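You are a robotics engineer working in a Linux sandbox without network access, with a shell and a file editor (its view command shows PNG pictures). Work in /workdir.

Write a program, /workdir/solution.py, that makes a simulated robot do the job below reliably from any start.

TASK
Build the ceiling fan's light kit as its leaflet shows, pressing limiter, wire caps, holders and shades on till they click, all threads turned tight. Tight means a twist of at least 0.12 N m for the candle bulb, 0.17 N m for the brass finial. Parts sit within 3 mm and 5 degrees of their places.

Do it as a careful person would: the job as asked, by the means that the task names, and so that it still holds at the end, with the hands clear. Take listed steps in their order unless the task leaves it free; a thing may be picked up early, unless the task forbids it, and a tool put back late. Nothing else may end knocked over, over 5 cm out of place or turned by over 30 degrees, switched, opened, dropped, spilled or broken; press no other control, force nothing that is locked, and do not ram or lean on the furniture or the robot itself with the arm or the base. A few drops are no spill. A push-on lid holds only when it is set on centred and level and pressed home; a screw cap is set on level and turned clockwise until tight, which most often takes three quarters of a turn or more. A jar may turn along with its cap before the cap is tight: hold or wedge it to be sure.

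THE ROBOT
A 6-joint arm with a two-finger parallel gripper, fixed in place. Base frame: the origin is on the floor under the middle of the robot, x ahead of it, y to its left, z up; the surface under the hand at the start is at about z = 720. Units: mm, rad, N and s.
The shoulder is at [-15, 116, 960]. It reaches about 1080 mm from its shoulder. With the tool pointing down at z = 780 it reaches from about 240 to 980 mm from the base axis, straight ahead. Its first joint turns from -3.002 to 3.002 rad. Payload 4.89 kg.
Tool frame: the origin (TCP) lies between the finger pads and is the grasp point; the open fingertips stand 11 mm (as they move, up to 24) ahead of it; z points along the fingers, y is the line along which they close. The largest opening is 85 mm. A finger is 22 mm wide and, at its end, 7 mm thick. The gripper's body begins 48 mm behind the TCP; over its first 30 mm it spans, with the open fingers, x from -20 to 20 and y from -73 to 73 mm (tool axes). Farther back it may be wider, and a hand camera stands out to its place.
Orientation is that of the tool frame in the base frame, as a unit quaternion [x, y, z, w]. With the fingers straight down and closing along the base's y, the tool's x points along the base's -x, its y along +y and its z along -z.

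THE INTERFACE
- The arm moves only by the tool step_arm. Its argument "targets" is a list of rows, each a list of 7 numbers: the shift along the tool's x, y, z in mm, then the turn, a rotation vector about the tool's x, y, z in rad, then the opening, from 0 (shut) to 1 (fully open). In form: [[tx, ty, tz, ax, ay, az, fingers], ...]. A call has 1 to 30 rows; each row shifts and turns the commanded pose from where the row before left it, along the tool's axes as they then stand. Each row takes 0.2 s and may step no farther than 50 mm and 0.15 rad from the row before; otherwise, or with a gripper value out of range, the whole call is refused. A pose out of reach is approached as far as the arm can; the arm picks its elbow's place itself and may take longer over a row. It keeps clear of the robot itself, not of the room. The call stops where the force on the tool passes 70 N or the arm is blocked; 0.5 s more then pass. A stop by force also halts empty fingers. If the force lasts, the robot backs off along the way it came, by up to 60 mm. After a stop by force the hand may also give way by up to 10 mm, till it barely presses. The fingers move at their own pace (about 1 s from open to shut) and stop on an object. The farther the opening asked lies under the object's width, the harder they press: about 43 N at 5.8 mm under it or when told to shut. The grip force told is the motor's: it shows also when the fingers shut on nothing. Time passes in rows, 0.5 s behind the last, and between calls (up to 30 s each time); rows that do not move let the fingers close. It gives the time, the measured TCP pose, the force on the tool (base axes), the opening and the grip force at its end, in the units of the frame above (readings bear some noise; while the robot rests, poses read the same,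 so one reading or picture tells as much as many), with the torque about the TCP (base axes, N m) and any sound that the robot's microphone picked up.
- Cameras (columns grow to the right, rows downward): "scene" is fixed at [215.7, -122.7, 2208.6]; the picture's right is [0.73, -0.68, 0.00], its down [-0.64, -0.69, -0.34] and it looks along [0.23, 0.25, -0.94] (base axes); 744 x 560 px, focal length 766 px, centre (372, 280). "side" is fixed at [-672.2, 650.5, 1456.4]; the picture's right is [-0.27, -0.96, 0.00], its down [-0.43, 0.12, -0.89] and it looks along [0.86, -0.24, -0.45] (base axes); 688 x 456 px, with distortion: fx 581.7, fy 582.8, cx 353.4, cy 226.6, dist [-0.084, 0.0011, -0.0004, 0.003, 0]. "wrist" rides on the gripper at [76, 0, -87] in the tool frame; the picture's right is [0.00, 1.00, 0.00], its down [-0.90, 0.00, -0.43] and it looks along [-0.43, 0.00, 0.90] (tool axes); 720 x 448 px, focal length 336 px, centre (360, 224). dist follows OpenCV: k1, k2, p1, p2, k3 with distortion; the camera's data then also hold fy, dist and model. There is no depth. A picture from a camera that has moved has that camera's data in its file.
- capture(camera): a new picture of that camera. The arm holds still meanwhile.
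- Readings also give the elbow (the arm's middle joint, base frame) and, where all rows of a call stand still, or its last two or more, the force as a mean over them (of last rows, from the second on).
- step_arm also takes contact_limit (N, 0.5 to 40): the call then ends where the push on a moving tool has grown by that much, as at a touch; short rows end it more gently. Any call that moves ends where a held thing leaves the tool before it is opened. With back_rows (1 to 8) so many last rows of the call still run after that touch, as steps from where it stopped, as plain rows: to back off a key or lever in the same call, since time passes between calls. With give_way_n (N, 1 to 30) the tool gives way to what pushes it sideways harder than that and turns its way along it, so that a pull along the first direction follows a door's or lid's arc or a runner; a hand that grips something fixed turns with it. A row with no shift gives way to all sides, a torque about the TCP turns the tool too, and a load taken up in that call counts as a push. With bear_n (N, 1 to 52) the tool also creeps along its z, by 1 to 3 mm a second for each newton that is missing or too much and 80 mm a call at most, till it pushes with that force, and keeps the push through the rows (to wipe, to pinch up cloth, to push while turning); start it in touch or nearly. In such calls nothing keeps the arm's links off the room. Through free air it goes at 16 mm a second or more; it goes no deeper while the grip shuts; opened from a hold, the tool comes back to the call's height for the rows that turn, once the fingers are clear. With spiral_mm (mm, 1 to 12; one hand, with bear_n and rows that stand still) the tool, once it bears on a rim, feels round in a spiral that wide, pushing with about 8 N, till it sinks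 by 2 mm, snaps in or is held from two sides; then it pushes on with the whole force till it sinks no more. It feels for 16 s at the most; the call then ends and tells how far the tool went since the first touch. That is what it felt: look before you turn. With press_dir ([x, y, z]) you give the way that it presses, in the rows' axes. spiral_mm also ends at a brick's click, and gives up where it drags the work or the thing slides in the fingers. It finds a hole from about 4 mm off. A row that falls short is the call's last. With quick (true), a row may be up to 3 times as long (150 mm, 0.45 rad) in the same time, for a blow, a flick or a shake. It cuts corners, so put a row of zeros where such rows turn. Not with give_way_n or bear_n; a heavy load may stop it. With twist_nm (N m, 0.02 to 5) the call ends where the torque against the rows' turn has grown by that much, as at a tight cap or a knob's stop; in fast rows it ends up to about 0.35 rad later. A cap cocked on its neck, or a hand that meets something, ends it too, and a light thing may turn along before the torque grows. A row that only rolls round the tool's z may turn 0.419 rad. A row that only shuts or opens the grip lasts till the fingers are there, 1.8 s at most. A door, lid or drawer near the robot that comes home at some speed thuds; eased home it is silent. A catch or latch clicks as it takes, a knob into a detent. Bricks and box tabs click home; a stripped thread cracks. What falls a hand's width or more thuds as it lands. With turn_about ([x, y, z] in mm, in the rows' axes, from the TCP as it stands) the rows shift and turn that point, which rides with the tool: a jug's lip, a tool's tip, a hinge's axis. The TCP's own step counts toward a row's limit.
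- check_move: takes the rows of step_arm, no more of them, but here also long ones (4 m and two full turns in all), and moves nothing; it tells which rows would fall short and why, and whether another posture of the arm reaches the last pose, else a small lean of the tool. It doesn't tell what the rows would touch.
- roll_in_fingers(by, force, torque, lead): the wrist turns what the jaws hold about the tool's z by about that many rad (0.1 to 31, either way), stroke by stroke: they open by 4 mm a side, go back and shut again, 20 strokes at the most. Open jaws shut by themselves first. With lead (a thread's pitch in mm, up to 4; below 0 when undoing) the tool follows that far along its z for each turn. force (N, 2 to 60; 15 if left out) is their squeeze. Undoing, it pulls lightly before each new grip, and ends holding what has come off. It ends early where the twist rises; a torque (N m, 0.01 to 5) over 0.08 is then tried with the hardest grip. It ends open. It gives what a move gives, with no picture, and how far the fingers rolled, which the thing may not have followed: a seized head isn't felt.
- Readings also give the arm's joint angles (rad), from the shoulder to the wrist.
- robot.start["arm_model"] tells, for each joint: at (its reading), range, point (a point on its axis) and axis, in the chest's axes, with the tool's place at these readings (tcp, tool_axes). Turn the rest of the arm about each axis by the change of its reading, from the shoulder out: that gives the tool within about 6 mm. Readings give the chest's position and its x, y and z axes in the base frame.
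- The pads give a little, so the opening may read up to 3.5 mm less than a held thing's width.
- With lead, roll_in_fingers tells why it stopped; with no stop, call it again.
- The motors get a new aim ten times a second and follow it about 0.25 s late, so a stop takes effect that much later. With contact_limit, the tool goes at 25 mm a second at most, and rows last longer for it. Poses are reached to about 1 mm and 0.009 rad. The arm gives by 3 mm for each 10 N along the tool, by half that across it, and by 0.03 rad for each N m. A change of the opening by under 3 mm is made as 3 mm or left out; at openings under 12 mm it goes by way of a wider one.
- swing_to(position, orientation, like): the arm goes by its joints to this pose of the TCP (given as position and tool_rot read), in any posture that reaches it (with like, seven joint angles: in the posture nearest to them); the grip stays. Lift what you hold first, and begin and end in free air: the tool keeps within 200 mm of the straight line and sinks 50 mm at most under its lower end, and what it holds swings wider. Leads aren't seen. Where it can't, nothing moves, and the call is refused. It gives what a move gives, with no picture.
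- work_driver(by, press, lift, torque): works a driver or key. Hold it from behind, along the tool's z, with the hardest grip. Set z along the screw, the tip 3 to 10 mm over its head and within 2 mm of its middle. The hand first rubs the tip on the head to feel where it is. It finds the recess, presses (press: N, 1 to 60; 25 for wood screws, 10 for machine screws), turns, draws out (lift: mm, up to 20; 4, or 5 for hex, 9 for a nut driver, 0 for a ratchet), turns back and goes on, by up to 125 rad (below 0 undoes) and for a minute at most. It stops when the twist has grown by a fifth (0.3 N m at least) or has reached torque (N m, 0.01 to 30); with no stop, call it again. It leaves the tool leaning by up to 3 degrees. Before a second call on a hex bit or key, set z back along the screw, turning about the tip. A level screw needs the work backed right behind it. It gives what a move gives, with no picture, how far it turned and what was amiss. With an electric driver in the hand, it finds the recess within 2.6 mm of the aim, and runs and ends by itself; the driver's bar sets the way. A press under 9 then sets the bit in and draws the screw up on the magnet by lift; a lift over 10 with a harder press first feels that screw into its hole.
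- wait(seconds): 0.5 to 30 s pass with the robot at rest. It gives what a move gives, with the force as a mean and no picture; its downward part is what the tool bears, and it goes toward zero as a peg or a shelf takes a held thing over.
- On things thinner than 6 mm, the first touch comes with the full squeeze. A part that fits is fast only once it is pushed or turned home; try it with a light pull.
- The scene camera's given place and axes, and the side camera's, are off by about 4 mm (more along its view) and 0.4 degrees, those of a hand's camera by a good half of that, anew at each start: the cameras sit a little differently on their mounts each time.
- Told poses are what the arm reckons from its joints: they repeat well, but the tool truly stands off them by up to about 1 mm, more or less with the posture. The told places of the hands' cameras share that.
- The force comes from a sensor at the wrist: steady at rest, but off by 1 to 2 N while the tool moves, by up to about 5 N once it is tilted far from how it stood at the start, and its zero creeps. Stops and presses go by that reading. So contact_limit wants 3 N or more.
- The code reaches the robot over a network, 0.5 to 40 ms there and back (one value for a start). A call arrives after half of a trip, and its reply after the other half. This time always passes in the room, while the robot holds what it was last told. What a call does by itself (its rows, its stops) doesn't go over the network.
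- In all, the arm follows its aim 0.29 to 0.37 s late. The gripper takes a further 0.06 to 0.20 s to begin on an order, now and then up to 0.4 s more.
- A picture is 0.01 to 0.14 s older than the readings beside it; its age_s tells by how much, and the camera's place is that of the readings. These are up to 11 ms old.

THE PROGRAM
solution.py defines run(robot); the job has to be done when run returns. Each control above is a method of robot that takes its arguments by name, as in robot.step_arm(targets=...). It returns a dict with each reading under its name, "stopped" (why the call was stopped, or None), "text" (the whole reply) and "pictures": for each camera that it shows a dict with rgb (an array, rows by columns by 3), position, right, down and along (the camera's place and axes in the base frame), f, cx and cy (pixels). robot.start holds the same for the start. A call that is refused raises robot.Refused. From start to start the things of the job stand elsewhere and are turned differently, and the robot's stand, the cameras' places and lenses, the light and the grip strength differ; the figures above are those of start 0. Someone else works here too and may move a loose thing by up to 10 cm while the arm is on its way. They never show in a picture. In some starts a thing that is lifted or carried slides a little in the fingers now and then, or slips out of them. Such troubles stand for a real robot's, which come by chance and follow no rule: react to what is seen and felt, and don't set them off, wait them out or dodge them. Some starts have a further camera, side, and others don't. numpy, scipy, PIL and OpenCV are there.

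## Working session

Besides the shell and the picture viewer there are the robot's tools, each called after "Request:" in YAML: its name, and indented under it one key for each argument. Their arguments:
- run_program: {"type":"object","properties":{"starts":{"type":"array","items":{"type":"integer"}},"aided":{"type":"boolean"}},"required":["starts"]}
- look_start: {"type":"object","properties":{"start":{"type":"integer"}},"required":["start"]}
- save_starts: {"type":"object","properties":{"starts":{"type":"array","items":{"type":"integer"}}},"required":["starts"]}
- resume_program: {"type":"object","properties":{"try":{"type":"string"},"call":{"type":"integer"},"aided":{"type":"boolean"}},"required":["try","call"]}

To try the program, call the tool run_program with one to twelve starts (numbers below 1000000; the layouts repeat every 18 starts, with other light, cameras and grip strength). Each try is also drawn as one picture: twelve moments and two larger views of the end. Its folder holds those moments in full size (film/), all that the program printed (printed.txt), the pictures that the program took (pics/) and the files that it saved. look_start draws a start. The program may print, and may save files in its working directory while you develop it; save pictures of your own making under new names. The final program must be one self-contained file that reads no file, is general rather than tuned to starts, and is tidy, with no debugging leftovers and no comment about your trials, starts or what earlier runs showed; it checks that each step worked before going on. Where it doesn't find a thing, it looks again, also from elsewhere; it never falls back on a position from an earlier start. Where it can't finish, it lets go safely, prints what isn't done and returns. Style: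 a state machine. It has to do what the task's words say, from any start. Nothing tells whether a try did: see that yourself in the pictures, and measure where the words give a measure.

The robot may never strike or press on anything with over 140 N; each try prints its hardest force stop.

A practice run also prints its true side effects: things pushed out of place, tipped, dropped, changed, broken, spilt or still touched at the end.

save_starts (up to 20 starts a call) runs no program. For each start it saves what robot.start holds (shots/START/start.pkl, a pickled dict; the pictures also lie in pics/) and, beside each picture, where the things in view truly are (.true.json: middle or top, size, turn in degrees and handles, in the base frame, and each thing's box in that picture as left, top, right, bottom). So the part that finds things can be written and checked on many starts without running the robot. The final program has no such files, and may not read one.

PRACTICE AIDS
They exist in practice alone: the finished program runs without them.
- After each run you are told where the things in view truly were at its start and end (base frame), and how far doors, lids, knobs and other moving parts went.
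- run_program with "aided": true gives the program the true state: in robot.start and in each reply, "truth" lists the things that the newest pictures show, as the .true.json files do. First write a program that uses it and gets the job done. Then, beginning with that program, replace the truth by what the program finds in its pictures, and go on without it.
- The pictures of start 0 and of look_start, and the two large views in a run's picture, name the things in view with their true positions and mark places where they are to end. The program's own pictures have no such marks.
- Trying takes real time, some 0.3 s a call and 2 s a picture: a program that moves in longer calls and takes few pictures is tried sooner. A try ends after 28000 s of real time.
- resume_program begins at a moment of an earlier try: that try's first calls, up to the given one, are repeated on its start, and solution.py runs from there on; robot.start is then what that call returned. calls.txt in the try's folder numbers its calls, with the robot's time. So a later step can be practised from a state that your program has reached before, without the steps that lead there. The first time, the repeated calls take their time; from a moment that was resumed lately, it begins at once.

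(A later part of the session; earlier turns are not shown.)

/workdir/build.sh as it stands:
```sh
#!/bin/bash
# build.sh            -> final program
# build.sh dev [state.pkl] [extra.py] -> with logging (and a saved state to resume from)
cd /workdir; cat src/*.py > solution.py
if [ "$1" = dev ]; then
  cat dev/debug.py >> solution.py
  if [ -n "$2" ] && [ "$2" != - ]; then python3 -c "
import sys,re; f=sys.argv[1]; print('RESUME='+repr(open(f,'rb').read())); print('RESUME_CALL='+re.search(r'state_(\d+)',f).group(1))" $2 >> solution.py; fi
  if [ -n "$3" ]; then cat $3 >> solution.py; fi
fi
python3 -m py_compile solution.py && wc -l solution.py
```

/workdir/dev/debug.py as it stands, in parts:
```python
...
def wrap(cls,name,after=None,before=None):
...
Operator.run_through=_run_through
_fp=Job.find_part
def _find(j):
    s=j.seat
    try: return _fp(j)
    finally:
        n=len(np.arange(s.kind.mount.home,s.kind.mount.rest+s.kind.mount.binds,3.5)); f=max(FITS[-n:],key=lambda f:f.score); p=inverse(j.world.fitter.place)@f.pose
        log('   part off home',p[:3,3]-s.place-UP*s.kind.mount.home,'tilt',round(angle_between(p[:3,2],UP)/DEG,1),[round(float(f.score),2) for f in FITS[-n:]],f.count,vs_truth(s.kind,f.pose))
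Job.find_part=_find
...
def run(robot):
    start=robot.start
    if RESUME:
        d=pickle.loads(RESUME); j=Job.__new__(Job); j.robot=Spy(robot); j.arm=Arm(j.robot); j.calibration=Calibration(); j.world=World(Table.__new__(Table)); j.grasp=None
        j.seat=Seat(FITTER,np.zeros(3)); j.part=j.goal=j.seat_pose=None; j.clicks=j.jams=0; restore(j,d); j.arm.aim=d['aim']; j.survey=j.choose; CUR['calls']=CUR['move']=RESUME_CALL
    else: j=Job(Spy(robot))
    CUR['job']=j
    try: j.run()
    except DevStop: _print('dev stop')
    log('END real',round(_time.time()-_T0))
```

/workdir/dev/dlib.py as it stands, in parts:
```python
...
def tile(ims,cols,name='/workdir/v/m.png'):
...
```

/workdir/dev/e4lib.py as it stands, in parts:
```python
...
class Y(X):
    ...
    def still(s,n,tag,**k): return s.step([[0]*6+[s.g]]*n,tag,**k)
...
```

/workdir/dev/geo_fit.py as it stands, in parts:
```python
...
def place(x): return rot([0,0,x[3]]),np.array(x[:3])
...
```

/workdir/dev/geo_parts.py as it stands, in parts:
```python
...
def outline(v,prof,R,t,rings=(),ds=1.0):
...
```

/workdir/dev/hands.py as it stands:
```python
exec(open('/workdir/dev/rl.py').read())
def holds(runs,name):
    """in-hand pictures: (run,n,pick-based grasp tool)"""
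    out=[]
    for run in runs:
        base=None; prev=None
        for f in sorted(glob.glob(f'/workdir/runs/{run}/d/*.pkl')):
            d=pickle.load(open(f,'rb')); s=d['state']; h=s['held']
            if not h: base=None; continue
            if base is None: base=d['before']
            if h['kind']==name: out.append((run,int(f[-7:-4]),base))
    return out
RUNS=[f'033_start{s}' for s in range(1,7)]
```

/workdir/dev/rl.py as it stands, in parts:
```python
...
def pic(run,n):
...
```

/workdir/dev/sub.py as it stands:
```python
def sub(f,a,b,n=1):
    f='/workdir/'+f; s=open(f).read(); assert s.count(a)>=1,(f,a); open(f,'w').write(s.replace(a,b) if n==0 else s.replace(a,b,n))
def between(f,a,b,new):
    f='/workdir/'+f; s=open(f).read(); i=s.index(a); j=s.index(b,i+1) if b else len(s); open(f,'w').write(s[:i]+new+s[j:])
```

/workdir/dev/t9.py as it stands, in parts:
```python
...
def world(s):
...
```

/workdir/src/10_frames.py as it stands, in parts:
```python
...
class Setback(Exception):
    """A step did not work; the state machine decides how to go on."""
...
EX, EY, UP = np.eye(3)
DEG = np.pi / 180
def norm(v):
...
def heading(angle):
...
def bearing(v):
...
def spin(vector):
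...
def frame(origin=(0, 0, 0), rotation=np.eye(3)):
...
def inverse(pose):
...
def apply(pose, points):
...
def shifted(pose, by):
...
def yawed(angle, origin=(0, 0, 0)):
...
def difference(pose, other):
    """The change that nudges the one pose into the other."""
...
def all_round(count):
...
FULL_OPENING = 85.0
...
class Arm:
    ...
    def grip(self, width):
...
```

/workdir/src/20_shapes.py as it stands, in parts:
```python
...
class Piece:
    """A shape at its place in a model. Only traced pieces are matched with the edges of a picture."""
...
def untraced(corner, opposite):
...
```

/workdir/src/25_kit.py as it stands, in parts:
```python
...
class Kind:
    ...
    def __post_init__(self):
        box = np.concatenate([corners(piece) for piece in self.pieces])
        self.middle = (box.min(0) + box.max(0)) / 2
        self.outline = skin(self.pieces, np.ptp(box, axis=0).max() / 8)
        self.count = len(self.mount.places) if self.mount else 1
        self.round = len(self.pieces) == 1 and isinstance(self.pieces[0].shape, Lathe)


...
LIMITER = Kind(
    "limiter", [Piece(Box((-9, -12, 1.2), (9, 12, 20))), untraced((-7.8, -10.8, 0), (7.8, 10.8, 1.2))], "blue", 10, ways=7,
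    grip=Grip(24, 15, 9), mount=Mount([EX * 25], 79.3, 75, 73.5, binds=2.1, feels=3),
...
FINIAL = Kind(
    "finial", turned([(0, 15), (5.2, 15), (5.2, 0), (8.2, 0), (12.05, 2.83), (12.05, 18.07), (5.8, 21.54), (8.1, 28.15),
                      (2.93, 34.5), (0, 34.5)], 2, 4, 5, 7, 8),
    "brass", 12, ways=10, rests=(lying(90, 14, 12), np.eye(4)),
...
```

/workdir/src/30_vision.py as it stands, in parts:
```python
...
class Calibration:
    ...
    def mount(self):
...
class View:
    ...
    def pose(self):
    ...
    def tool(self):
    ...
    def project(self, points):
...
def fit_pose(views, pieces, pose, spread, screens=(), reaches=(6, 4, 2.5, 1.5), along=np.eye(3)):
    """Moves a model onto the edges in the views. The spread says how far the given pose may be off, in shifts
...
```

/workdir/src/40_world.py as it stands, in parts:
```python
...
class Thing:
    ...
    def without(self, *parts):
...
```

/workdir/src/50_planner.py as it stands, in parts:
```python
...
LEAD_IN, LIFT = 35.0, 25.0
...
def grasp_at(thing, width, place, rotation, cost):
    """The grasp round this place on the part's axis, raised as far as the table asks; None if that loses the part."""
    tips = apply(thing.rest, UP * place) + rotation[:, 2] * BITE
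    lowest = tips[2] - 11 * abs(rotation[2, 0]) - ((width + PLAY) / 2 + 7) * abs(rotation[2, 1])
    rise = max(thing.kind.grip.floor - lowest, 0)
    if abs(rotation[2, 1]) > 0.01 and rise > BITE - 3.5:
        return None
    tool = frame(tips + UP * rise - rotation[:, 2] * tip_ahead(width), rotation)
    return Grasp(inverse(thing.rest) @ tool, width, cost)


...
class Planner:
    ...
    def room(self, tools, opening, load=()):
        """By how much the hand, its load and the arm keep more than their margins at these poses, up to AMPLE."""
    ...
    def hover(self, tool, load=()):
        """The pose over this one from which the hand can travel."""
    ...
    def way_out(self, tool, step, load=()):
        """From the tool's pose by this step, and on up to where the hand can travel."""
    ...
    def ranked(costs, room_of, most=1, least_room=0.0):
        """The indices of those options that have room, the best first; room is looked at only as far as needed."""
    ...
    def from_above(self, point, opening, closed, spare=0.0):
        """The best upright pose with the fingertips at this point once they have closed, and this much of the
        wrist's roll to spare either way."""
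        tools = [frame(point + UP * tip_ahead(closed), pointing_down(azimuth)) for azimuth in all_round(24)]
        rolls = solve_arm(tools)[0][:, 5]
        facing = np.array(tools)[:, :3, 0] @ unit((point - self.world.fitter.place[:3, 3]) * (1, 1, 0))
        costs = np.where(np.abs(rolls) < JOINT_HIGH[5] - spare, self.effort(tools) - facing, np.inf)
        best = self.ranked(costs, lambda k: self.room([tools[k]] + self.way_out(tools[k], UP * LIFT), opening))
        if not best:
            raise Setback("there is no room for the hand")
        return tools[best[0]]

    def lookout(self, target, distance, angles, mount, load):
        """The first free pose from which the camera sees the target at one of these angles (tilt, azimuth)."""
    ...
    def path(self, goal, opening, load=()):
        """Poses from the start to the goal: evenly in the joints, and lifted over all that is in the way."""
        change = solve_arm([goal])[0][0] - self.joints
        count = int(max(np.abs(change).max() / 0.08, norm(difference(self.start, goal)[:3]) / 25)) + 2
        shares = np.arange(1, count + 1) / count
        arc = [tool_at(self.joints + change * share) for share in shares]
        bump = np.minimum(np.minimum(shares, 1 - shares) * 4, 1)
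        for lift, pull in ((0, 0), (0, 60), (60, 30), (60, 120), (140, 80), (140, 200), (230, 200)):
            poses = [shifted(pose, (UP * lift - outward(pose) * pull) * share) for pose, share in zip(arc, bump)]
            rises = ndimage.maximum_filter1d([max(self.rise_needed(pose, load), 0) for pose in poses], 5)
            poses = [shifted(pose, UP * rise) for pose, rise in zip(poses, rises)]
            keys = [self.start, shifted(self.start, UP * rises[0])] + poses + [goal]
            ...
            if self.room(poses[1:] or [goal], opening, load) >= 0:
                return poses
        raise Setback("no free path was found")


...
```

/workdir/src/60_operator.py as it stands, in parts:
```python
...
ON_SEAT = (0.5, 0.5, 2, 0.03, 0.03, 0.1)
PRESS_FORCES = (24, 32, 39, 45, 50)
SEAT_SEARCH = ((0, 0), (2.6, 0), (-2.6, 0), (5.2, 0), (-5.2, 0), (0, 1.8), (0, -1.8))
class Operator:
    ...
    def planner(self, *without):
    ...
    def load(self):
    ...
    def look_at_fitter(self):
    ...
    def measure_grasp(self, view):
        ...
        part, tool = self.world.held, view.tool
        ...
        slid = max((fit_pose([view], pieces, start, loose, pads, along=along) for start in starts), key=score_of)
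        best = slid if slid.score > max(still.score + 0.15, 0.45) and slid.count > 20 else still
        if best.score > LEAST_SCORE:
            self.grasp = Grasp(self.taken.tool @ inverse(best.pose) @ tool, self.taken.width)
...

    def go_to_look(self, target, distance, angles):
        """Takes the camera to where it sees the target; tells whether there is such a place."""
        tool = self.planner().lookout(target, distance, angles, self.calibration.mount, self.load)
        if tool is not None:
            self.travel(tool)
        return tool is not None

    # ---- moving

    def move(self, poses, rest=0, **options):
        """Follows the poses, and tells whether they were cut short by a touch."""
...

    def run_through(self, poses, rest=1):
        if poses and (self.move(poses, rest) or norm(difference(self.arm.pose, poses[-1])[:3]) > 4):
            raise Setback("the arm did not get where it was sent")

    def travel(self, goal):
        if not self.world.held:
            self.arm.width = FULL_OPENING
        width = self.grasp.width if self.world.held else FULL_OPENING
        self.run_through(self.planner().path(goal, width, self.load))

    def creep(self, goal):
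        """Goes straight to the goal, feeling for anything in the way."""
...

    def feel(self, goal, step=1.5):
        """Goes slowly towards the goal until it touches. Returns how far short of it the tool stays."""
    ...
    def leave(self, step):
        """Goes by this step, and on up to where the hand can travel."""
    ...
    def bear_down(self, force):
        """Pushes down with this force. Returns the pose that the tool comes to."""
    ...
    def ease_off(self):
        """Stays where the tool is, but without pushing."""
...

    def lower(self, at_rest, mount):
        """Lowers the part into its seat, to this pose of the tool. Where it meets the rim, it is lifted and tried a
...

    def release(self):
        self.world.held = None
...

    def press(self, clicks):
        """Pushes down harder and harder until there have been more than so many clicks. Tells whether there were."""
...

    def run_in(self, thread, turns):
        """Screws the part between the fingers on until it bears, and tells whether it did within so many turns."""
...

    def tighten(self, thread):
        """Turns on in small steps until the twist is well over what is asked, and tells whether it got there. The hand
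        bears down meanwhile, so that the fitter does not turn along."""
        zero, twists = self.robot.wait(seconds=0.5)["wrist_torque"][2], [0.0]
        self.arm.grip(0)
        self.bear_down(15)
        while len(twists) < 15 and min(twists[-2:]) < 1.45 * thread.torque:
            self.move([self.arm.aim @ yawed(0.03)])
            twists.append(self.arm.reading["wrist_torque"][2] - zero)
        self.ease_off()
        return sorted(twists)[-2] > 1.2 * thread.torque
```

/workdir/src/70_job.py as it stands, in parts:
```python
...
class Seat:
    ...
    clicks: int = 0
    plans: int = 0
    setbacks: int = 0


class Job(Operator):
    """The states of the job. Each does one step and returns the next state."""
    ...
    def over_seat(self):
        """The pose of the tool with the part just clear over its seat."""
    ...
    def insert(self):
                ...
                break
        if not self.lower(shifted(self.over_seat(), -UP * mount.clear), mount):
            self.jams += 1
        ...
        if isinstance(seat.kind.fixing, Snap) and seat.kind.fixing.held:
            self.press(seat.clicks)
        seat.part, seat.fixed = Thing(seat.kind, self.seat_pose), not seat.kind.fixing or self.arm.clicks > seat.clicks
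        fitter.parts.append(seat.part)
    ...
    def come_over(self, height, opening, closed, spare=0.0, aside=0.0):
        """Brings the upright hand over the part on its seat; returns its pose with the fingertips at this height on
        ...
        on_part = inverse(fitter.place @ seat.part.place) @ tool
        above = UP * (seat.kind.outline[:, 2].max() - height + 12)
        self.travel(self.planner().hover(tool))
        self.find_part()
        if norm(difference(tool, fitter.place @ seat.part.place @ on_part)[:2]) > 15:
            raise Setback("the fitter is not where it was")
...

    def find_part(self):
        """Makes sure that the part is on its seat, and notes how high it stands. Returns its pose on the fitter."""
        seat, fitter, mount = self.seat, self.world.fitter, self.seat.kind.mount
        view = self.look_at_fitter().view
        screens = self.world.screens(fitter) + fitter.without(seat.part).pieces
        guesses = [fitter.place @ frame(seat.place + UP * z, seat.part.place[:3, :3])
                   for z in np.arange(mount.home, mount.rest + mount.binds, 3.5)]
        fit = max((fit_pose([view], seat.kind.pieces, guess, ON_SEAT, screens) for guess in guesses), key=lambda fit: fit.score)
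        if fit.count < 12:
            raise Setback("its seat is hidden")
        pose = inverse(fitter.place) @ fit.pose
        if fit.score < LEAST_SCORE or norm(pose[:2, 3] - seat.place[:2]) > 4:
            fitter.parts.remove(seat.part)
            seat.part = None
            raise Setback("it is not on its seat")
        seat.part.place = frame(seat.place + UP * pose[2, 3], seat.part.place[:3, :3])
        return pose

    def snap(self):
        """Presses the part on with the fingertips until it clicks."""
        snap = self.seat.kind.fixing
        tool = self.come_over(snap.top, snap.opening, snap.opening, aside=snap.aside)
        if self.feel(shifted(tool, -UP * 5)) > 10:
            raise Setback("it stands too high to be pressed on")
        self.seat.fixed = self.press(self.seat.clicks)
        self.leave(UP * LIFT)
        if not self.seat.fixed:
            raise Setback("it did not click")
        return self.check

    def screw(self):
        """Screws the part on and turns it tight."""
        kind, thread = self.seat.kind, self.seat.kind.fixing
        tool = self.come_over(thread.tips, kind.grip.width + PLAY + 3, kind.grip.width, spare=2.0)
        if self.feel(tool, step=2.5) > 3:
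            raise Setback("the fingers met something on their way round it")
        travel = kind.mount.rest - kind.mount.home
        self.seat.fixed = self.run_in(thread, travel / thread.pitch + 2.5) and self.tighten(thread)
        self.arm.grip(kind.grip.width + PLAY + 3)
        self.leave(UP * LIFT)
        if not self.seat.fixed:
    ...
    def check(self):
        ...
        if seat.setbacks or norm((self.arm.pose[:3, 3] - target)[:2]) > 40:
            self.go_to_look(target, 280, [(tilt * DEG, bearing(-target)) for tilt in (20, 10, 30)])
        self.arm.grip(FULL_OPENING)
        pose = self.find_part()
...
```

View /workdir/v/m.png

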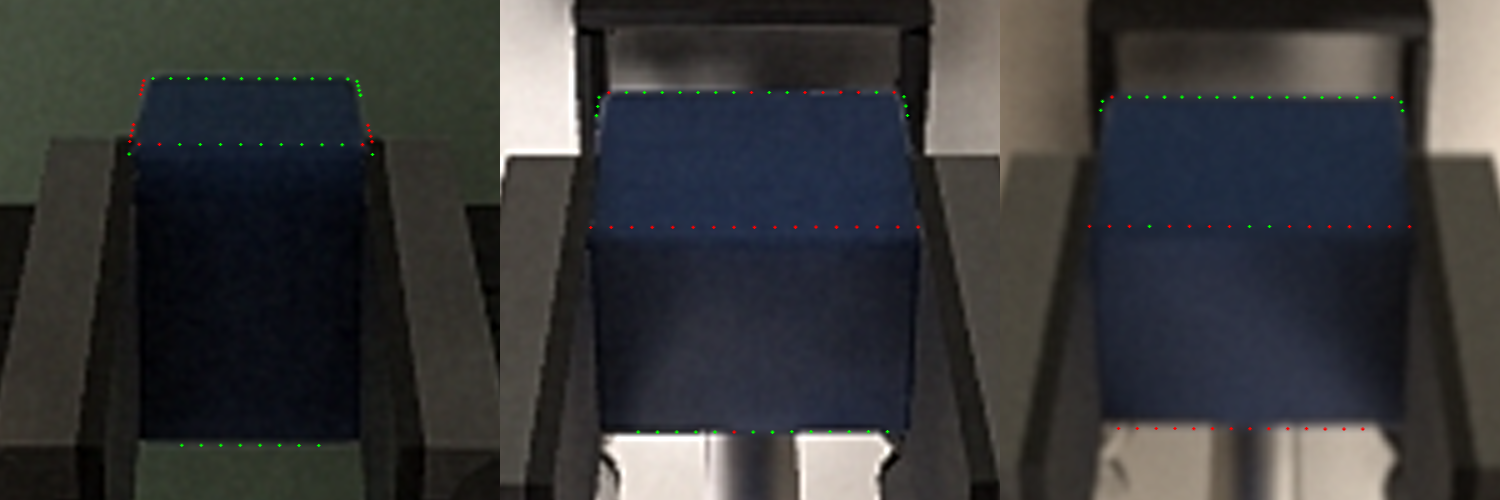

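```bash
cd /workdir && cat > /tmp/ed.py <<'EOF'
exec(open('/workdir/dev/sub.py').read())
sub('src/25_kit.py','''[Piece(Box((-9, -12, 1.2), (9, 12, 20))), untraced((-7.8, -10.8, 0), (7.8, 10.8, 1.2))], "blue"''','''[Piece(Box((-8.65, -11.65, 0.7), (8.65, 11.65, 19.65)))], "blue"''')
between('src/60_operator.py','    def run_through','    def travel','''    def run_through(self, poses, rest=1):
        def astray():
            return norm(difference(self.arm.pose, poses[-1])[:3]) > 4

        stopped = poses and self.move(poses, rest)
        if poses and not stopped and astray():
            stopped = self.move(between(self.arm.aim, poses[-1], 10), rest=3)
        if poses and (stopped or astray()):
            raise Setback("the arm did not get where it was sent")

''')
between('src/60_operator.py','    def lower','    def release','''    def sink(self, at_rest, mount):
        """Lowers the part until it is borne. Returns how far over this pose the tool then is."""
        for _ in range(3):
            height = self.feel(shifted(at_rest, -UP * 7)) - 7
            if not mount.binds <= height < mount.entry - mount.rest + 4:
                break
            sunk = height - (self.bear_down(11)[2, 3] - at_rest[2, 3])
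            self.ease_off()
            if sunk < 2.5:
                return height - sunk
        return height

    def lower(self, at_rest, mount):
        """Lowers the part into its seat, to this pose of the tool. Where it meets the rim, it is lifted and tried a
        little to the side. Tells whether it went in."""
        across, depth = at_rest[:3, 1], mount.entry - mount.rest
        for x, y in (shift for shift in SEAT_SEARCH if norm(shift) < mount.feels):
            goal = shifted(at_rest, np.cross(across, UP) * x + across * y)
            if x or y:
                self.run_through([shifted(self.arm.aim, UP * 4), shifted(goal, UP * (depth + 4))])
            height = self.sink(goal, mount)
            if height < mount.binds:
                return height > -5
            if abs(height - depth) > 4:
                break
        return False

''')
between('src/60_operator.py','    def press','    def run_in','''    def press(self, clicks, lowest):
        """Pushes down harder and harder until there have been more than so many clicks, but not on below this height
        of the tool. Tells whether there were."""
        for force in PRESS_FORCES:
            if self.arm.clicks <= clicks and self.arm.pose[2, 3] > lowest:
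                self.bear_down(force)
        self.ease_off()
        return self.arm.clicks > clicks

''')
between('src/60_operator.py','    def tighten',None,'''    def tighten(self, thread):
        """Turns on in small steps until the twist is well over what is asked, and tells whether it got there. The hand
        bears down meanwhile, so that the fitter does not turn along."""
        zero, twists = self.robot.wait(seconds=0.5)["wrist_torque"][2], [0.0]
        self.arm.grip(0)
        self.bear_down(15)
        while len(twists) < 15 and min(twists[-2:]) < 1.45 * thread.torque and min(twists[-5:]) < 1.2 * thread.torque:
            self.move([self.arm.aim @ yawed(0.03)])
            twists.append(self.arm.reading["wrist_torque"][2] - zero)
        self.ease_off()
        return sorted(twists)[-2] > 1.15 * thread.torque
''')
EOF
python3 /tmp/ed.py; python3 dev/t20.py 033 limiter; python3 dev/tw.py 033 | cut -c1-170
```

```text
== limiter
1 20 0.61 0.72 48 [ 0.7  0.  -1.4 -0.1  0.7  0.2] 
1 23 0.60 0.76 50 [ 1.1 -0.  -1.2 -0.   0.5  0.5] SLID
1 24 0.51 0.74 50 [ 0.5 -0.  -1.   0.   1.6  0.1] SLID
2 21 0.57 0.69 49 [ 0.1 -0.1 -0.8  0.2  1.4 -0. ] 
3 20 0.54 0.70 51 [-1.   0.  -0.7 -0.   3.8 -0.1] SLID
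3 21 0.47 0.70 51 [-0.2 -0.1 -1.   0.1  2.4 -0.2] SLID
4 20 0.55 0.83 50 [-1.4  0.  -0.4 -0.   3.3 -0.3] SLID
4 21 0.45 0.79 52 [-0.9  0.1 -1.2 -0.1  4.  -0.4] SLID
5 21 0.55 0.72 52 [ 0.4 -0.1 -1.6  0.   0.8  0. ] SLID
5 22 0.55 0.80 53 [ 0.2  0.  -1.8 -0.   2.  -0.1] SLID
6 22 0.52 0.89 18 [-2.3 -0.   3.1 -0.  -3.4  0. ] SLID
[0.45 0.48 0.55 0.65]
== 033_start1
11.676 ('[-3.2, 0.7, 13.8]', '24.1')  [-0.02, 0.0, -0.03, 0.14, 0.17, 0.19, 0.23, 0.27, -0.02] True  [-0.2 0.2 -0. 0.1 0. -0. ] score 0.63 n954 truth-es
5.864 ('[-3.9, -0.1, 15.1]', '34.5')  [-0.03, -0.03, 0.0, 0.13, 0.15, 0.14, 0.17, 0.19, 0.0] True  [ 0.4 0.2 -0.3 -0.1 -0.1 -0.1] score 0.61 n730 trut
5.777 ('[-3.4, -0.3, 14.8]', '33.5')  [-0.04, -0.03, 0.01, 0.15, 0.15, 0.17] True  [-0.3 0.2 0.1 -0.1 0. -0.1] score 0.60 n970 truth-e
5.568 ('[-3.7, 0.9, 14.9]', '33.1')  [-0.04, -0.03, 0.0, 0.18, 0.17, -0.03] True  [ 2.8 0.5 0.3 0.2 -0.2 -1.8] score 0.65 n911 truth-
== 033_start2
0.017 ('[-4.6, 0.4, 14.5]', '24.0')  [-0.01, 0.0, 0.0, 0.14, 0.15, 0.18, 0.2, 0.25, 0.31, 0.0] True  [ 0.1 0.1 -0.1 -0. 0.1 -0. ] score 0.52 n885 truth-
5.69 ('[-3.3, 0.0, 13.5]', '34.1')  [0.04, 0.03, 0.01, 0.17, 0.18, 0.19, 0.21, 0.22, 0.22, 0.05] True  [ 1.8 1. -1.3 0.4 -0.8 -0.2] score 0.55 n685 truth-
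5.864 ('[-4.2, -0.9, 14.6]', '33.7')  [0.0, 0.0, -0.03, 0.17, 0.19, 0.19, 0.16] True  [-1.3 0. -0.3 -0.2 0. -1.2] score 0.52 n908 truth-e
5.812 ('[-4.2, 0.0, 15.4]', '33.7')  [0.0, -0.01, -0.03, 0.15, 0.15, 0.18, 0.2, 0.08] True  LOST score 0.29 n777 truth-est [ 8. -0.7 -1.1] tilt
5.603 ('[-4.3, -0.7, 16.7]', '34.1')  [0.01, 0.02, 0.05, 0.18, 0.18, 0.2, 0.2, 0.18] True  [ 0.1 -0. 0.1 -0.1 -0.3 -0.3] score 0.54 n955 truth
== 033_start3
0.14 ('[-4.4, -0.6, 13.2]', '24.0')  [0.01, -0.05, -0.01, 0.14, 0.16, 0.19, 0.22, 0.27, 0.29, 0.02] True  [-0.2 -0.2 0.2 0.1 0.3 0. ] score 0.61 n912 truth-e
5.637 ('[-4.5, 0.4, 15.3]', '33.2')  [0.01, 0.0, -0.03, 0.14, 0.17, 0.19, 0.2, 0.06] True  LOST score 0.27 n915 truth-est [ 0.5 7.8 -1.4] tilt
5.69 ('[-3.6, -0.2, 13.8]', '34.0')  [0.01, 0.01, -0.02, 0.18, 0.2, 0.21, 0.17] True  [ 0.3 0.1 0.3 -0.2 -0.3 -0.2] score 0.61 n903 truth
5.637 ('[-4.8, 0.7, 14.8]', '33.5')  [0.02, 0.02, 0.06, 0.15, 0.17, 0.18, 0.19, 0.2, 0.23, 0.2] True  [ 6.2 0. 0.8 0.3 -0. -1.7] score 0.34 n1025 truth-e
6.144 ('[-3.6, -0.3, 13.2]', '34.0')  [0.04, 0.05, 0.07, 0.17, 0.21, 0.22, 0.23, 0.23] True  [ 0.9 0.1 0. -0.2 -0.7 -0.6] score 0.62 n1086 truth
== 033_start4
11.659 ('[-3.6, -1.0, 13.5]', '24.3')  [-0.01, -0.08, -0.09, 0.06, 0.17, 0.18, 0.22, 0.24, 0.3, 0.24] True  [-0.5 -0.1 0.7 0.1 0.5 -0.1] score 0.51 n914 truth-
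5.672 ('[-4.1, 0.2, 14.5]', '33.9')  [-0.02, -0.02, -0.01, 0.12, 0.13, 0.15, 0.17, 0.18, 0.02] True  [ 0.7 1.2 -0.4 0.5 -0.1 -0.2] score 0.50 n793 truth
5.672 ('[-4.3, -1.5, 14.5]', '33.3')  [-0.03, -0.01, 0.06, 0.09, 0.15, 0.18, 0.17] True  [-4.2 -1.5 -0.9 -0.5 -0.1 -2.2] score 0.42 n913 tru
5.62 ('[-3.7, 0.1, 13.3]', '33.9')  [-0.02, -0.03, -0.02, 0.13, 0.14, 0.16, 0.18, -0.01] True  [ 0.3 -0.6 0.6 0.1 -0.1 0.1] score 0.44 n807 truth-
5.847 ('[-4.2, -1.7, 14.3]', '34.5')  [-0.04, -0.05, -0.1, 0.1, 0.07, 0.13, 0.14, 0.15, -0.05] True  [ 0. 0.4 -0.5 0. -0. -0.1] score 0.47 n1080 truth-e
== 033_start5
11.624 ('[-4.5, -0.8, 15.3]', '24.8')  [-0.01, -0.07, -0.05, 0.03, 0.08, -0.04, 0.01, 0.07, 0.15, 0.13, 0.22, 0.22, 0.25, 0.3, -0.01] True  [-0.5 -0.3 0.3 0.1 0. 0. ] sco
5.637 ('[-3.9, -1.2, 15.0]', '34.0')  [-0.02, 0.0, 0.04, 0.17, 0.18, 0.13] True  [-0.8 1.7 -0.2 0.5 0.1 -0.7] score 0.53 n1041 truth
5.864 ('[-3.0, -1.6, 13.9]', '33.2')  [0.02, 0.03, 0.05, 0.13, 0.14, 0.16, 0.18, 0.2, 0.22, 0.23] True  [-0.4 -0.1 0.1 -0.2 -0.5 -1.1] score 0.55 n938 trut
5.899 ('[-3.1, 0.4, 14.5]', '32.0')  [0.0, -0.02, -0.05, 0.22, 0.23, 0.23] True  [ 1. 0.2 -0.4 0.5 -0.7 -0. ] score 0.58 n793 truth-
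== 033_start6
11.606 ('[-2.7, -0.5, 13.7]', '24.8')  [0.02, 0.02, 0.01, 0.15, 0.21, 0.23, 0.3, 0.33, -0.01] True  [-0.4 -0.7 -0.5 -0.4 0.2 -0.1] score 0.53 n911 trut
```

```bash
cd /workdir && for k in finial limiter 'wire cap' cover; do python3 dev/ins.py "$k" 033 | grep -v '^==' | cut -c1-150; done; grep -h -B1 -A3 "z-8\|hidden" runs/033_start2/log.txt | cut -c1-200 | head -12; grep -h "part off home" runs/033_start[1-6]/log.txt | awk 'NR%6==0' | cut -c1-170 | head -20
```

```text
 INS f7.2 SCR (z8.6 t0.6 ) f0.9 15:82.3/14 CHE (z1. t0.3 )
 INS f6.4 SCR (z9.4 t1.0 ) f0.3 15:82.8/14 CHE (z3. t0.8 )
 INS f7.3 SCR (z10. t0.7 ) f0.5 15:80.8/13 CHE (z2.6 t0.3 )
 INS f6.9 SCR (z9.6 t0.3 ) f0.4 15:81.5/14 CHE (z0.6 t1.8 )
 INS f6.7 SCR (z10.3 t0.3 ) f0.5 15:81.0/15 CHE (z2.4 t2.2 )
 INS f6.6 SCR (z9. t0.5 ) f0.5 15:81.1/14 CHE (z0.8 t0.8 )
 INS f6.9 24:27.8/22* CHE (z-0.3 t1.7 )
 INS f6.2 24:29.4/25 32:28.4/33* CHE (z-0.6 t1.7 )
 INS f7.3 24:28.5/22* CHE (z-0.5 t1.4 )
 INS f11.0 11:28.3/10* CHE (z-0. t0.4 )
 INS f6.7 24:27.6/25* CHE (z-0.7 t2.5 )
 INS f6.0 24:29.4/24 32:28.5/32* CHE (z-0.6 t1.6 )
 INS f6.9 SNA (z0.7 t0.0 T0) f5.5 24:41.5/23* CHE (z0. t0.3 T0)
 INS f6.9 SNA (z2.4 t1.2 T0) f3.6 24:41.5/22* CHE (z0.1 t0.8 T0)
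 INS f7.2 SNA (z0.8 t0.3 T0) f4.8 24:41.6/24* CHE (z-0.1 t0.2 T0)
 INS f15.3 11:23.9/2 SNA (z2.1 t1.5 T0) f3.7 24:42.6/23 32:41.5/31* CHE (z1.6 t1.7 T0)
 INS f7.0 SNA (z0.8 t0.2 T0) f5.0 24:41.1/21* CHE (z-0. t0.4 T0)
 INS f13.2 11:22.3/4 SNA (z1.1 t0.6 T0) f4.6 24:41.1/23* CHE (z1.4 t1.4 T0)
 INS f7.2 SNA (z1.1 t0.7 T0) f5.1 24:41.5/22* CHE (z0. t0.4 T0)
 INS f13.7 11:22.5/2 SNA (z0.4 t0.2 T0) f5.7 24:42.5/23 32:41.7/32* CHE (z-0. t0.4 T0)
 INS f6.8 SNA (z0.8 t1.0 T0) f5.6 24:41.7/24* CHE (z-0.3 t0.0 T0)
 INS f7.1 SNA (z1.2 t0.5 T0) f5.5 24:42.4/25 32:41.4/33* CHE (z-0.1 t0.6 T0)
 INS f7.0 SNA (z0.5 t0.2 T0) f6.1 24:42.1/23* CHE (z-0.3 t0.2 T0)
 INS f7.3 SNA (z2.7 t1.5 T0) f4.1 24:42.0/25* CHE (z1.5 t1.6 T0)
 INS f7.3 CHE (z-0. t0.3 T0)
 INS f6.8 CHE (z0.5 t0.2 T0)
 INS f7.3 CHE (z0.1 t0.2 T0)
 INS f17.6 11:63.5/14 CHE (z0.4 t0.2 T0)
 INS f7.1 CHE (z0.4 t0.2 T0)
 INS f6.9 CHE (z-0. t0.5 T0)
[348s c168 p47]    part off home [ 0.1  0.1 -0. ] tilt 0.3 [0.78] 275 truth-est [-0.4  0.3 -0.2] tilt 0/0
[837s c340 p80]    part off home [0.1 0.1 0.4] tilt 0.2 [0.71, 0.7, 0.56, 0.43, 0.35, 0.35] 225 truth-est [-0.4 -0.2  0.3] tilt 0/0
[1404s c528 p110]    part off home [ 0.1 -0.   6.9] tilt 0.3 [0.9, 0.92, 0.92, 0.91] 99 truth-est [ 0.3 -0.2 -0.3] tilt 0/0
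[301s c144 p39]    part off home [-0.2 -0.2  1.6] tilt 1.7 [0.84, 0.84] 54 truth-est [ 0.2  0.6 -1.9] tilt 0/2
[742s c290 p68]    part off home [-0.1  0.2  0.5] tilt 0.3 [0.72, 0.71, 0.7, 0.41, 0.31, 0.31] 223 truth-est [ 0.4 -0.7  0.1] tilt 0/1
[1209s c447 p93]    part off home [-0.1 -0.1  7.1] tilt 0.3 [0.86, 0.9, 0.9, 0.9] 97 truth-est [-0.4  0.3 -0.4] tilt 0/0
[1603s c562 p114]    part off home [0.4 0.1 1.4] tilt 0.3 [0.73, 0.73, 0.31, 0.3, 0.17, 0.13] 371 truth-est [ 0.7 -0.3 -0.9] tilt 0/0
[1783s c661 p135]    part off home [ 0.2 -0.4  1.2] tilt 0.3 [0.79, 0.79, 0.36, 0.35, 0.22, 0.1] 370 truth-est [-0.1  0.1 -0.9] tilt 0/0
[372s c178 p47]    part off home [-0.2  0.1  0.1] tilt 0.2 [0.73] 276 truth-est [ 0.2  0.6 -0. ] tilt 0/0
[814s c326 p76]    part off home [0.  0.3 0.4] tilt 0.3 [0.73, 0.73, 0.59, 0.48, 0.38, 0.31] 219 truth-est [-0.2 -0.1  0.7] tilt 0/0
[1338s c522 p103]    part off home [-0.  -0.   6.9] tilt 0.3 [0.91, 0.94, 0.94, 0.93] 97 truth-est [0.5 0.6 0.1] tilt 0/0
[1776s c657 p127]    part off home [0.2 0.1 1.5] tilt 0.1 [0.77, 0.77, 0.35, 0.31, 0.13, 0.12] 380 truth-est [-0.1  1.1 -0.4] tilt 0/0
[123s c60 p22]    part off home [ 0.1  0.  -0. ] tilt 0.4 [0.84, 0.81] 58 
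[421s c207 p53]    part off home [0.  0.6 9.6] tilt 0.3 [0.27, 0.53, 0.56, 0.59] 130 
[878s c370 p85]    part off home [0.2 0.  8.2] tilt 0.3 [0.64, 0.82, 0.84, 0.84] 99 truth-est [ 0.   0.  -1.7] tilt 0/0
[1400s c507 p109]    part off home [0.  0.4 7.1] tilt 0.8 [0.52, 0.65, 0.66, 0.65] 99 truth-est [-0.3  0.1  0. ] tilt 0/1
[1692s c615 p130]    part off home [0.  0.  1.5] tilt 0.0 [0.74, 0.74, 0.35, 0.29, 0.2, 0.11] 392 truth-est [ 0.8  0.1 -0.6] tilt 0/0
[231s c111 p33]    part off home [ 0.2  0.2 -0.3] tilt 0.0 [0.73, 0.68] 53 truth-est [ 0.  -0.8  0.8] tilt 0/0
[633s c251 p60]    part off home [-0.2 -0.1  0.5] tilt 0.1 [0.79, 0.78, 0.63, 0.5, 0.4, 0.32] 232 truth-est [-0.2  0.6  0.8] tilt 0/1
[1007s c395 p92]    part off home [-0.  -0.1  6.1] tilt 0.6 [0.85, 0.88, 0.87, 0.86] 100 truth-est [-0.6  0.6  0.8] tilt 0/1
```

```bash
cd /workdir && cat > /tmp/ed.py <<'EOF'
exec(open('/workdir/dev/sub.py').read())
sub('src/25_kit.py','Box((-8.65, -11.65, 0.7), (8.65, 11.65, 19.65))','Box((-8.85, -11.8, 0.9), (8.85, 11.8, 19.85))')
sub('src/25_kit.py','(5.8, 21.54), (8.1, 28.15),\n                      (2.93, 34.5), (0, 34.5)]','(5.8, 21.54), (8.3, 28.15),\n                      (3.1, 34.7), (0, 34.7)]')
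sub('src/60_operator.py','''        best = slid if slid.score > max(still.score + 0.15, 0.45) and slid.count > 20 else still
''','''        points = self.taken.load(part.kind)
        pixels = norm(view.project(apply(slid.pose, points)) - view.project(apply(tool, points))).mean()
        best = slid if slid.score > max(still.score + 0.15, 0.45) and slid.count > 20 and pixels > 4 else still
''')
between('src/60_operator.py','    def go_to_look','    # ---- moving','''    def go_to_look(self, target, distance, angles):
        """Takes the camera to where it sees the target; tells whether it can get to such a place."""
        tool = self.planner().lookout(target, distance, angles, self.calibration.mount, self.load)
        return tool is not None and self.try_travel(tool)

''')
between('src/60_operator.py','    def travel','    def creep','''    def try_travel(self, goal):
        """Goes to the goal over all that is in the way; tells whether there is a path to it."""
        if not self.world.held:
            self.arm.width = FULL_OPENING
        path = self.planner().path(goal, self.grasp.width if self.world.held else FULL_OPENING, self.load)
        self.run_through(path)
        return path is not None

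    def travel(self, goal):
        if not self.try_travel(goal):
            raise Setback("no free path was found")

''')
sub('src/50_planner.py','''        raise Setback("no free path was found")
''','''        return None
''')
sub('src/50_planner.py','''evenly in the joints, and lifted over all that is in the way."""''','''evenly in the joints, and lifted over all that is in the way; or None."""''')
sub('src/70_job.py','''        if not self.lower(shifted(self.over_seat(), -UP * mount.clear), mount):''','''        at_rest = shifted(self.over_seat(), -UP * mount.clear)
        if not self.lower(at_rest, mount):''')
sub('src/70_job.py','''            self.press(seat.clicks)
''','''            self.press(seat.clicks, at_rest[2, 3] - (mount.rest - mount.home) - 3)
''')
between('src/70_job.py','    def find_part','    def screw','''    def find_part(self):
        """Makes sure that the part is on its seat, and notes how high it stands. Returns its pose on the fitter."""
        def best_fit(tilts):
            guesses = [fitter.place @ frame(seat.place + UP * z, spin(tilt) @ seat.part.place[:3, :3])
                       for z in np.arange(mount.home, mount.rest + mount.binds, 3.5) for tilt in tilts]
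            return max((fit_pose([view], seat.kind.pieces, guess, ON_SEAT, screens) for guess in guesses), key=score_of)

        seat, fitter, mount = self.seat, self.world.fitter, self.seat.kind.mount
        view = self.look_at_fitter().view
        screens = self.world.screens(fitter) + fitter.without(seat.part).pieces
        fit = best_fit([np.zeros(3)])
        if fit.score < (LEAST_SCORE if seat.fixed else SURE_SCORE):
            askew = best_fit([heading(turn) * tilt * DEG for turn in all_round(8) for tilt in (8, 16)])
            fit = askew if askew.score > fit.score + 0.1 else fit
        if fit.count < 12:
            raise Setback("its seat is hidden")
        pose = inverse(fitter.place) @ fit.pose
        if fit.score < LEAST_SCORE or norm(pose[:2, 3] - seat.place[:2]) > 4:
            seat.misses += 1
            if seat.misses < 3:
                raise Setback("it is not to be seen on its seat")
            fitter.parts.remove(seat.part)
            seat.part = None
            raise Setback("it is not on its seat")
        seat.part.place, seat.misses = frame(seat.place + UP * pose[2, 3], seat.part.place[:3, :3]), 0
        return pose

    def look_from_aside(self):
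        """Takes the camera to where it sees the part on its seat at a slant, each time from another side."""
        target = apply(self.world.fitter.place, self.seat.part.middle)
        azimuth = bearing(-target) + ((self.seat.setbacks + 1) % 3 - 1) * 55 * DEG
        self.go_to_look(target, 280, [(tilt * DEG, azimuth) for tilt in (38, 28, 18, 8)])

    def snap(self):
        """Presses the part on with the fingertips until it clicks."""
        kind, snap = self.seat.kind, self.seat.kind.fixing
        tool = self.come_over(snap.top, snap.opening, snap.opening, aside=snap.aside)
        if self.feel(shifted(tool, -UP * 5)) > 10 + kind.height - snap.top:
            raise Setback("it stands too high to be pressed on")
        lowest = tool[2, 3] - (self.seat.part.place[2, 3] - kind.mount.home) - 14
        self.seat.fixed = self.press(self.seat.clicks, lowest)
        self.leave(UP * LIFT * 1.4)
        if not self.seat.fixed:
            raise Setback("it did not click")
        return self.check

''')
sub('src/70_job.py','''        above = UP * (seat.kind.outline[:, 2].max() - height + 12)
        self.travel(self.planner().hover(tool))
        self.find_part()
''','''        above = UP * (max(seat.kind.height, seat.kind.mount.entry - seat.part.place[2, 3]) - height + 12)
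        if seat.misses:
            self.look_from_aside()
            self.find_part()
        self.travel(self.planner().hover(tool))
        self.find_part()
''')
sub('src/70_job.py','''            self.go_to_look(target, 280, [(tilt * DEG, bearing(-target)) for tilt in (20, 10, 30)])
''','''            self.look_from_aside()
''')
sub('src/70_job.py','''    plans: int = 0
''','''    plans: int = 0
    misses: int = 0
''')
sub('src/25_kit.py','''        self.middle = (box.min(0) + box.max(0)) / 2
''','''        self.middle, self.height = (box.min(0) + box.max(0)) / 2, box[:, 2].max()
''')
EOF
python3 /tmp/ed.py; sed -n '/def come_over/,/def find_part/p' src/70_job.py
```

```text
    def come_over(self, height, opening, closed, spare=0.0, aside=0.0):
        """Brings the upright hand over the part on its seat; returns its pose with the fingertips at this height on
        the part."""
        seat, fitter = self.seat, self.world.fitter
        point = seat.part.place[:3, 3] + unit(seat.place) * aside + UP * height
        tool = self.planner(seat.part).from_above(apply(fitter.place, point), opening, closed, spare)
        on_part = inverse(fitter.place @ seat.part.place) @ tool
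        above = UP * (max(seat.kind.height, seat.kind.mount.entry - seat.part.place[2, 3]) - height + 12)
        if seat.misses:
            self.look_from_aside()
            self.find_part()
        self.travel(self.planner().hover(tool))
        self.find_part()
        if norm(difference(tool, fitter.place @ seat.part.place @ on_part)[:2]) > 15:
            raise Setback("the fitter is not where it was")
        self.arm.grip(opening)
        self.creep(shifted(fitter.place @ seat.part.place @ on_part, above))
        self.look_at_fitter()
        tool = fitter.place @ seat.part.place @ on_part
        self.arm.go(shifted(tool, above))
        return tool

    def find_part(self):
```

```bash
cd /workdir && cat > /tmp/ed.py <<'EOF'
exec(open('/workdir/dev/sub.py').read())
sub('src/70_job.py','''        if seat.misses:
            self.look_from_aside()
            self.find_part()
        self.travel(self.planner().hover(tool))
        self.find_part()
''','''        if seat.misses:
            self.look_from_aside()
            self.find_part()
            self.travel(self.planner().hover(tool))
            self.look_at_fitter()
        else:
            self.travel(self.planner().hover(tool))
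            self.find_part()
''')
sub('src/70_job.py','''            seat.part = None
            raise''','''            seat.part, seat.misses = None, 0
            raise''')
sub('src/50_planner.py','''        best = self.ranked(costs, lambda k: self.room([tools[k]] + self.way_out(tools[k], UP * LIFT), opening))
        if not best:
            raise Setback("there is no room for the hand")
        return tools[best[0]]
''','''        room_of = functools.cache(lambda k: self.room([tools[k]] + self.way_out(tools[k], UP * LIFT), opening))
        best = self.ranked(costs, room_of) or self.ranked(costs, room_of, least_room=-2.5)
        if not best:
            raise Setback("there is no room for the hand")
        return tools[best[0]]
''')
sub('dev/debug.py',"""n=len(np.arange(s.kind.mount.home,s.kind.mount.rest+s.kind.mount.binds,3.5)); f=max(FITS[-n:],key=lambda f:f.score)""","""n=max(len(FITS)-CUR.get('nf',0),1); f=max(FITS[-n:],key=lambda f:f.score)""")
sub('dev/debug.py',"""[round(float(f.score),2) for f in FITS[-n:]],f.count""","""n,round(float(f.score),2),f.count""")
sub('dev/debug.py',"""_fp=Job.find_part
""","""_fp=Job.find_part
wrap(Operator,'look_at_fitter',after=lambda j,r,b:CUR.update(nf=len(FITS)))
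""")
EOF
python3 /tmp/ed.py; python3 -V; python3 dev/t20.py 033 limiter finial; cat dev/x.py; ls runs/033_start6/ | grep state | tr '\n' ' '; grep -n "CHOOSE holder" runs/033_start6/log.txt | cut -c1-60
```

```text
Python 3.13.15

== limiter
4 20 0.63 0.78 50 [-2.2  0.   0.7 -0.   3.6 -0.3] 
5 21 0.63 0.75 52 [-0.5  0.1 -0.7 -0.1  1.8 -0.1] 
5 22 0.53 0.79 52 [-0.7  0.  -0.6 -0.   2.3 -0.2] 
6 22 0.78 0.89 20 [-3.3 -0.   4.4 -0.  -3.4  0. ] 
[0.53 0.56 0.63 0.76]

== finial
[0.48 0.49 0.59 0.67]
LIMIT=4500; MAXSET=5
state_103.pkl state_114.pkl state_131.pkl state_152.pkl state_163.pkl state_183.pkl state_184.pkl state_201.pkl state_220.pkl state_243.pkl state_266.pkl state_267.pkl state_290.pkl state_291.pkl state_315.pkl state_316.pkl state_342.pkl state_35.pkl state_350.pkl state_358.pkl state_366.pkl state_37.pkl state_374.pkl state_382.pkl state_39.pkl state_56.pkl state_81.pkl state_82.pkl 178:[707s c266 p64] CHOOSE holder real 590s
182:[708s c268 p65] CHOOSE holder real 591s
198:[754s c290 p69] CHOOSE holder real 642s
202:[755s c292 p70] CHOOSE holder real 644s
218:[804s c315 p74] CHOOSE holder real 696s
222:[806s c317 p75] CHOOSE holder real 698s
241:[853s c342 p79] CHOOSE holder real 759s
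250:[866s c350 p81] CHOOSE holder real 768s
259:[878s c358 p83] CHOOSE holder real 777s
268:[890s c366 p85] CHOOSE holder real 787s
277:[903s c374 p87] CHOOSE holder real 796s
286:[916s c382 p89] CHOOSE holder real 806s
```

```bash
cd /workdir && sed -i "s/    if RESUME:$/    if RESUME and start['time']>1:/" dev/debug.py && echo "LIMIT=150; MAXSET=5" > dev/x2.py && ./build.sh dev runs/033_start6/state_342.pkl dev/x2.py
```

```text
2075 solution.py
```

Request:
resume_program:
  try: "033_start6"
  call: 342
  aided: true

```text
start 6: the program ran to its end; ended at 929 s after 44 calls; force stops 0; side effects: none; picture: runs/039_start6/film.png
truly, at the start (base frame, mm): fan light fitter middle [588.0, 208.0, 791.0], turned -48.0 degrees; hub cover middle [885.0, 99.0, 747.0], turned -139.0 degrees; shade holder middle [801.0, 45.0, 730.0], turned 47.0 degrees; candle bulb middle [905.0, -5.0, 738.0], turned 45.0 degrees; glass shade middle [383.0, 520.0, 768.0], turned -53.0 degrees; shade holder middle [607.0, 15.0, 730.0], turned -50.0 degrees; candle bulb middle [811.0, 217.0, 738.0], turned -36.0 degrees; glass shade middle [532.0, 435.0, 768.0], turned 26.0 degrees; shade holder middle [930.0, -119.0, 730.0], turned -156.0 degrees; candle bulb middle [730.0, -93.0, 738.0], turned -29.0 degrees; glass shade middle [366.0, 278.0, 768.0], turned -34.0 degrees; shade holder middle [815.0, -208.0, 730.0], turned 142.0 degrees; candle bulb middle [895.0, -263.0, 738.0], turned 119.0 degrees; glass shade middle [200.0, 409.0, 768.0], turned -44.0 degrees; wire cap middle [698.0, 85.0, 727.0], turned -66.0 degrees; wire cap middle [755.0, 309.0, 727.0], turned 141.0 degrees
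truly, at the end (base frame, mm): fan light fitter middle [591.0, 208.0, 791.0], turned -49.0 degrees; hub cover middle [591.0, 209.0, 821.0], turned -134.0 degrees; shade holder middle [598.0, 320.0, 796.0], turned 86.0 degrees; candle bulb middle [905.0, -5.0, 738.0], turned 45.0 degrees; glass shade middle [383.0, 520.0, 768.0], turned -53.0 degrees; shade holder middle [703.0, 202.0, 796.0], turned -81.0 degrees; candle bulb middle [811.0, 217.0, 738.0], turned -36.0 degrees; glass shade middle [532.0, 435.0, 768.0], turned 26.0 degrees; shade holder middle [477.0, 215.0, 802.0], turned 144.0 degrees; candle bulb middle [730.0, -93.0, 738.0], turned -29.0 degrees; glass shade middle [366.0, 278.0, 768.0], turned -34.0 degrees; shade holder middle [584.0, 97.0, 796.0], turned -1.0 degrees; candle bulb middle [895.0, -263.0, 738.0], turned 119.0 degrees; glass shade middle [200.0, 409.0, 768.0], turned -44.0 degrees; brass finial middle [591.0, 208.0, 865.0], turned 87.0 degrees; bulb holder middle [775.0, -45.0, 730.0], turned -45.0 degrees
holder: it did not click
holder: it did not click
holder: it did not click
dev stop
```

```bash
cd /workdir && cut -c1-190 runs/039_start6/log.txt | head -50; cat > dev/t23.py <<'EOF'
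exec(open('/workdir/dev/rl.py').read())
run=sys.argv[1]; ims=[]
for n in map(int,sys.argv[3:]):
    v,w,g,d=pic(run,n); k=float(sys.argv[2]); ims.append(cv2.resize(v.rgb[90:400,190:530,::-1],None,fx=k,fy=k,interpolation=cv2.INTER_CUBIC))
tile(ims,3)
EOF
python3 dev/t23.py 039 1.5 1 2 3 4 5 6
```

```text
[853s c342 p0] CHOOSE fitter real 41s
[853s c342 p0] SNAP holder real 41s
[855s c344 p1]    saw fitter [-0.8 -0.3 -0.8 -0.2  0.5  0. ] score 0.51 n1005 truth-est [-0.8 -0.6 -0.7] tilt 0/0
[855s c344 p1]    part off home [0.6 0.2 6.1] tilt 15.1 102 0.6 182 truth-est [-0.9  0.2 -0.5] tilt 16/15
[861s c347 p2]    saw fitter [ 1.7  0.3  0.1  0.1 -0.8  0. ] score 0.47 n601 truth-est [-1.5 -0.8 -0.8] tilt 0/1
[862s c349 p2]    step_arm {'contact_limit': 4} [476.5, 214.7, 828.9] F [-1.8, 1.3, -0.1] o 23.2 stopped in row 12: the force on the tool changed by as much as was asked; 
[865s c349 p2]    feel short 15.5 F [-1.8, 1.3, -0.1]
[865s c350 p2]    step_arm {'bear_n': 24} [476.3, 214.7, 827.6] F [-8.9, 0.5, 22.2] o 22.4 
[867s c351 p2]    step_arm {'bear_n': 32} [475.8, 214.2, 825.6] F [-12.7, -2.5, 33.1] o 22.4 
[869s c352 p2]    step_arm {'bear_n': 39} [475.8, 214.2, 825.5] F [-13.4, 0.0, 41.0] o 22.0 
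[870s c353 p2]    step_arm {'bear_n': 45} [475.9, 214.1, 825.3] F [-14.0, -0.5, 43.4] o 22.0 
[872s c354 p2]    step_arm {'bear_n': 50} [475.9, 214.2, 825.2] F [-15.3, -0.7, 48.6] o 22.0 
[877s c356 p2] !! holder: it did not click
[877s c356 p2] RECOVER holder real 74s
[879s c357 p2] CHOOSE holder real 75s
[879s c357 p2] SNAP holder real 75s
[881s c359 p3]    saw fitter [-0.1 -0.1 -0.3 -0.1  0.5 -0.2] score 0.49 n986 truth-est [-1.  -0.8 -0.6] tilt 0/0
[881s c359 p3]    part off home [0.6 0.4 6.6] tilt 15.0 102 0.56 186 truth-est [-1.3 -0.3  0.8] tilt 16/15
[887s c362 p4]    saw fitter [ 0.4  0.4  0.5  0.2 -0.4  0.1] score 0.45 n593 truth-est [-0.9 -1.  -1. ] tilt 0/1
[888s c364 p4]    step_arm {'contact_limit': 4} [477.3, 214.5, 829.7] F [-0.3, -0.5, 0.7] o 24.4 stopped in row 11: the force on the tool changed by as much as was asked; 
[891s c364 p4]    feel short 15.4 F [-0.3, -0.5, 0.7]
[891s c365 p4]    step_arm {'bear_n': 24} [476.2, 214.6, 822.6] F [-8.2, -2.8, 20.4] o 23.6 
[892s c366 p4]    step_arm {'bear_n': 32} [476.2, 214.7, 822.4] F [-11.1, -3.1, 31.4] o 23.6 
[894s c367 p4]    step_arm {'bear_n': 39} [476.2, 214.7, 822.3] F [-12.9, -3.8, 39.4] o 23.6 
[896s c368 p4]    step_arm {'bear_n': 45} [476.3, 214.8, 822.2] F [-14.5, -4.2, 44.8] o 23.6 
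[898s c369 p4]    step_arm {'bear_n': 50} [476.4, 214.7, 822.1] F [-14.0, -1.6, 49.7] o 23.6 
[903s c371 p4] !! holder: it did not click
[903s c371 p4] RECOVER holder real 112s
[904s c372 p4] CHOOSE holder real 113s
[904s c372 p4] SNAP holder real 113s
[906s c374 p5]    saw fitter [ 0.3 -0.3 -0.3 -0.2  0.4 -0.2] score 0.48 n995 truth-est [-1.7 -0.9 -0.7] tilt 0/0
[906s c374 p5]    part off home [ 0.7 -0.   8.6] tilt 16.0 102 0.55 188 truth-est [-0.5 -0.3 -1.2] tilt 16/16
[913s c377 p6]    saw fitter [-0.2  0.6  1.1  0.4 -0.1  0.2] score 0.41 n594 truth-est [-1.3 -1.  -1.7] tilt 0/1
[914s c379 p6]    step_arm {'contact_limit': 4} [478.4, 214.8, 829.0] F [-0.4, 0.0, 0.7] o 22.8 stopped in row 14: the force on the tool changed by as much as was asked; 
[917s c379 p6]    feel short 11.5 F [-0.4, 0.0, 0.7]
[917s c380 p6]    step_arm {'bear_n': 24} [477.2, 215.0, 824.8] F [-7.4, 1.4, 20.9] o 22.0 
[919s c381 p6]    step_arm {'bear_n': 32} [477.1, 215.3, 822.4] F [-10.5, -0.3, 32.9] o 22.8 
[921s c382 p6]    step_arm {'bear_n': 39} [477.1, 215.3, 822.2] F [-12.2, -0.5, 41.1] o 22.8 
[922s c383 p6]    step_arm {'bear_n': 45} [477.2, 215.3, 822.1] F [-13.1, -0.8, 43.6] o 23.2 
[924s c384 p6]    step_arm {'bear_n': 50} [477.4, 215.1, 821.9] F [-14.7, -1.1, 51.1] o 23.2 
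[929s c386 p6] !! holder: it did not click
[929s c386 p6] RECOVER holder real 152s
[929s c386 p6] DEV STOP
[929s c386 p6] END real 152
```

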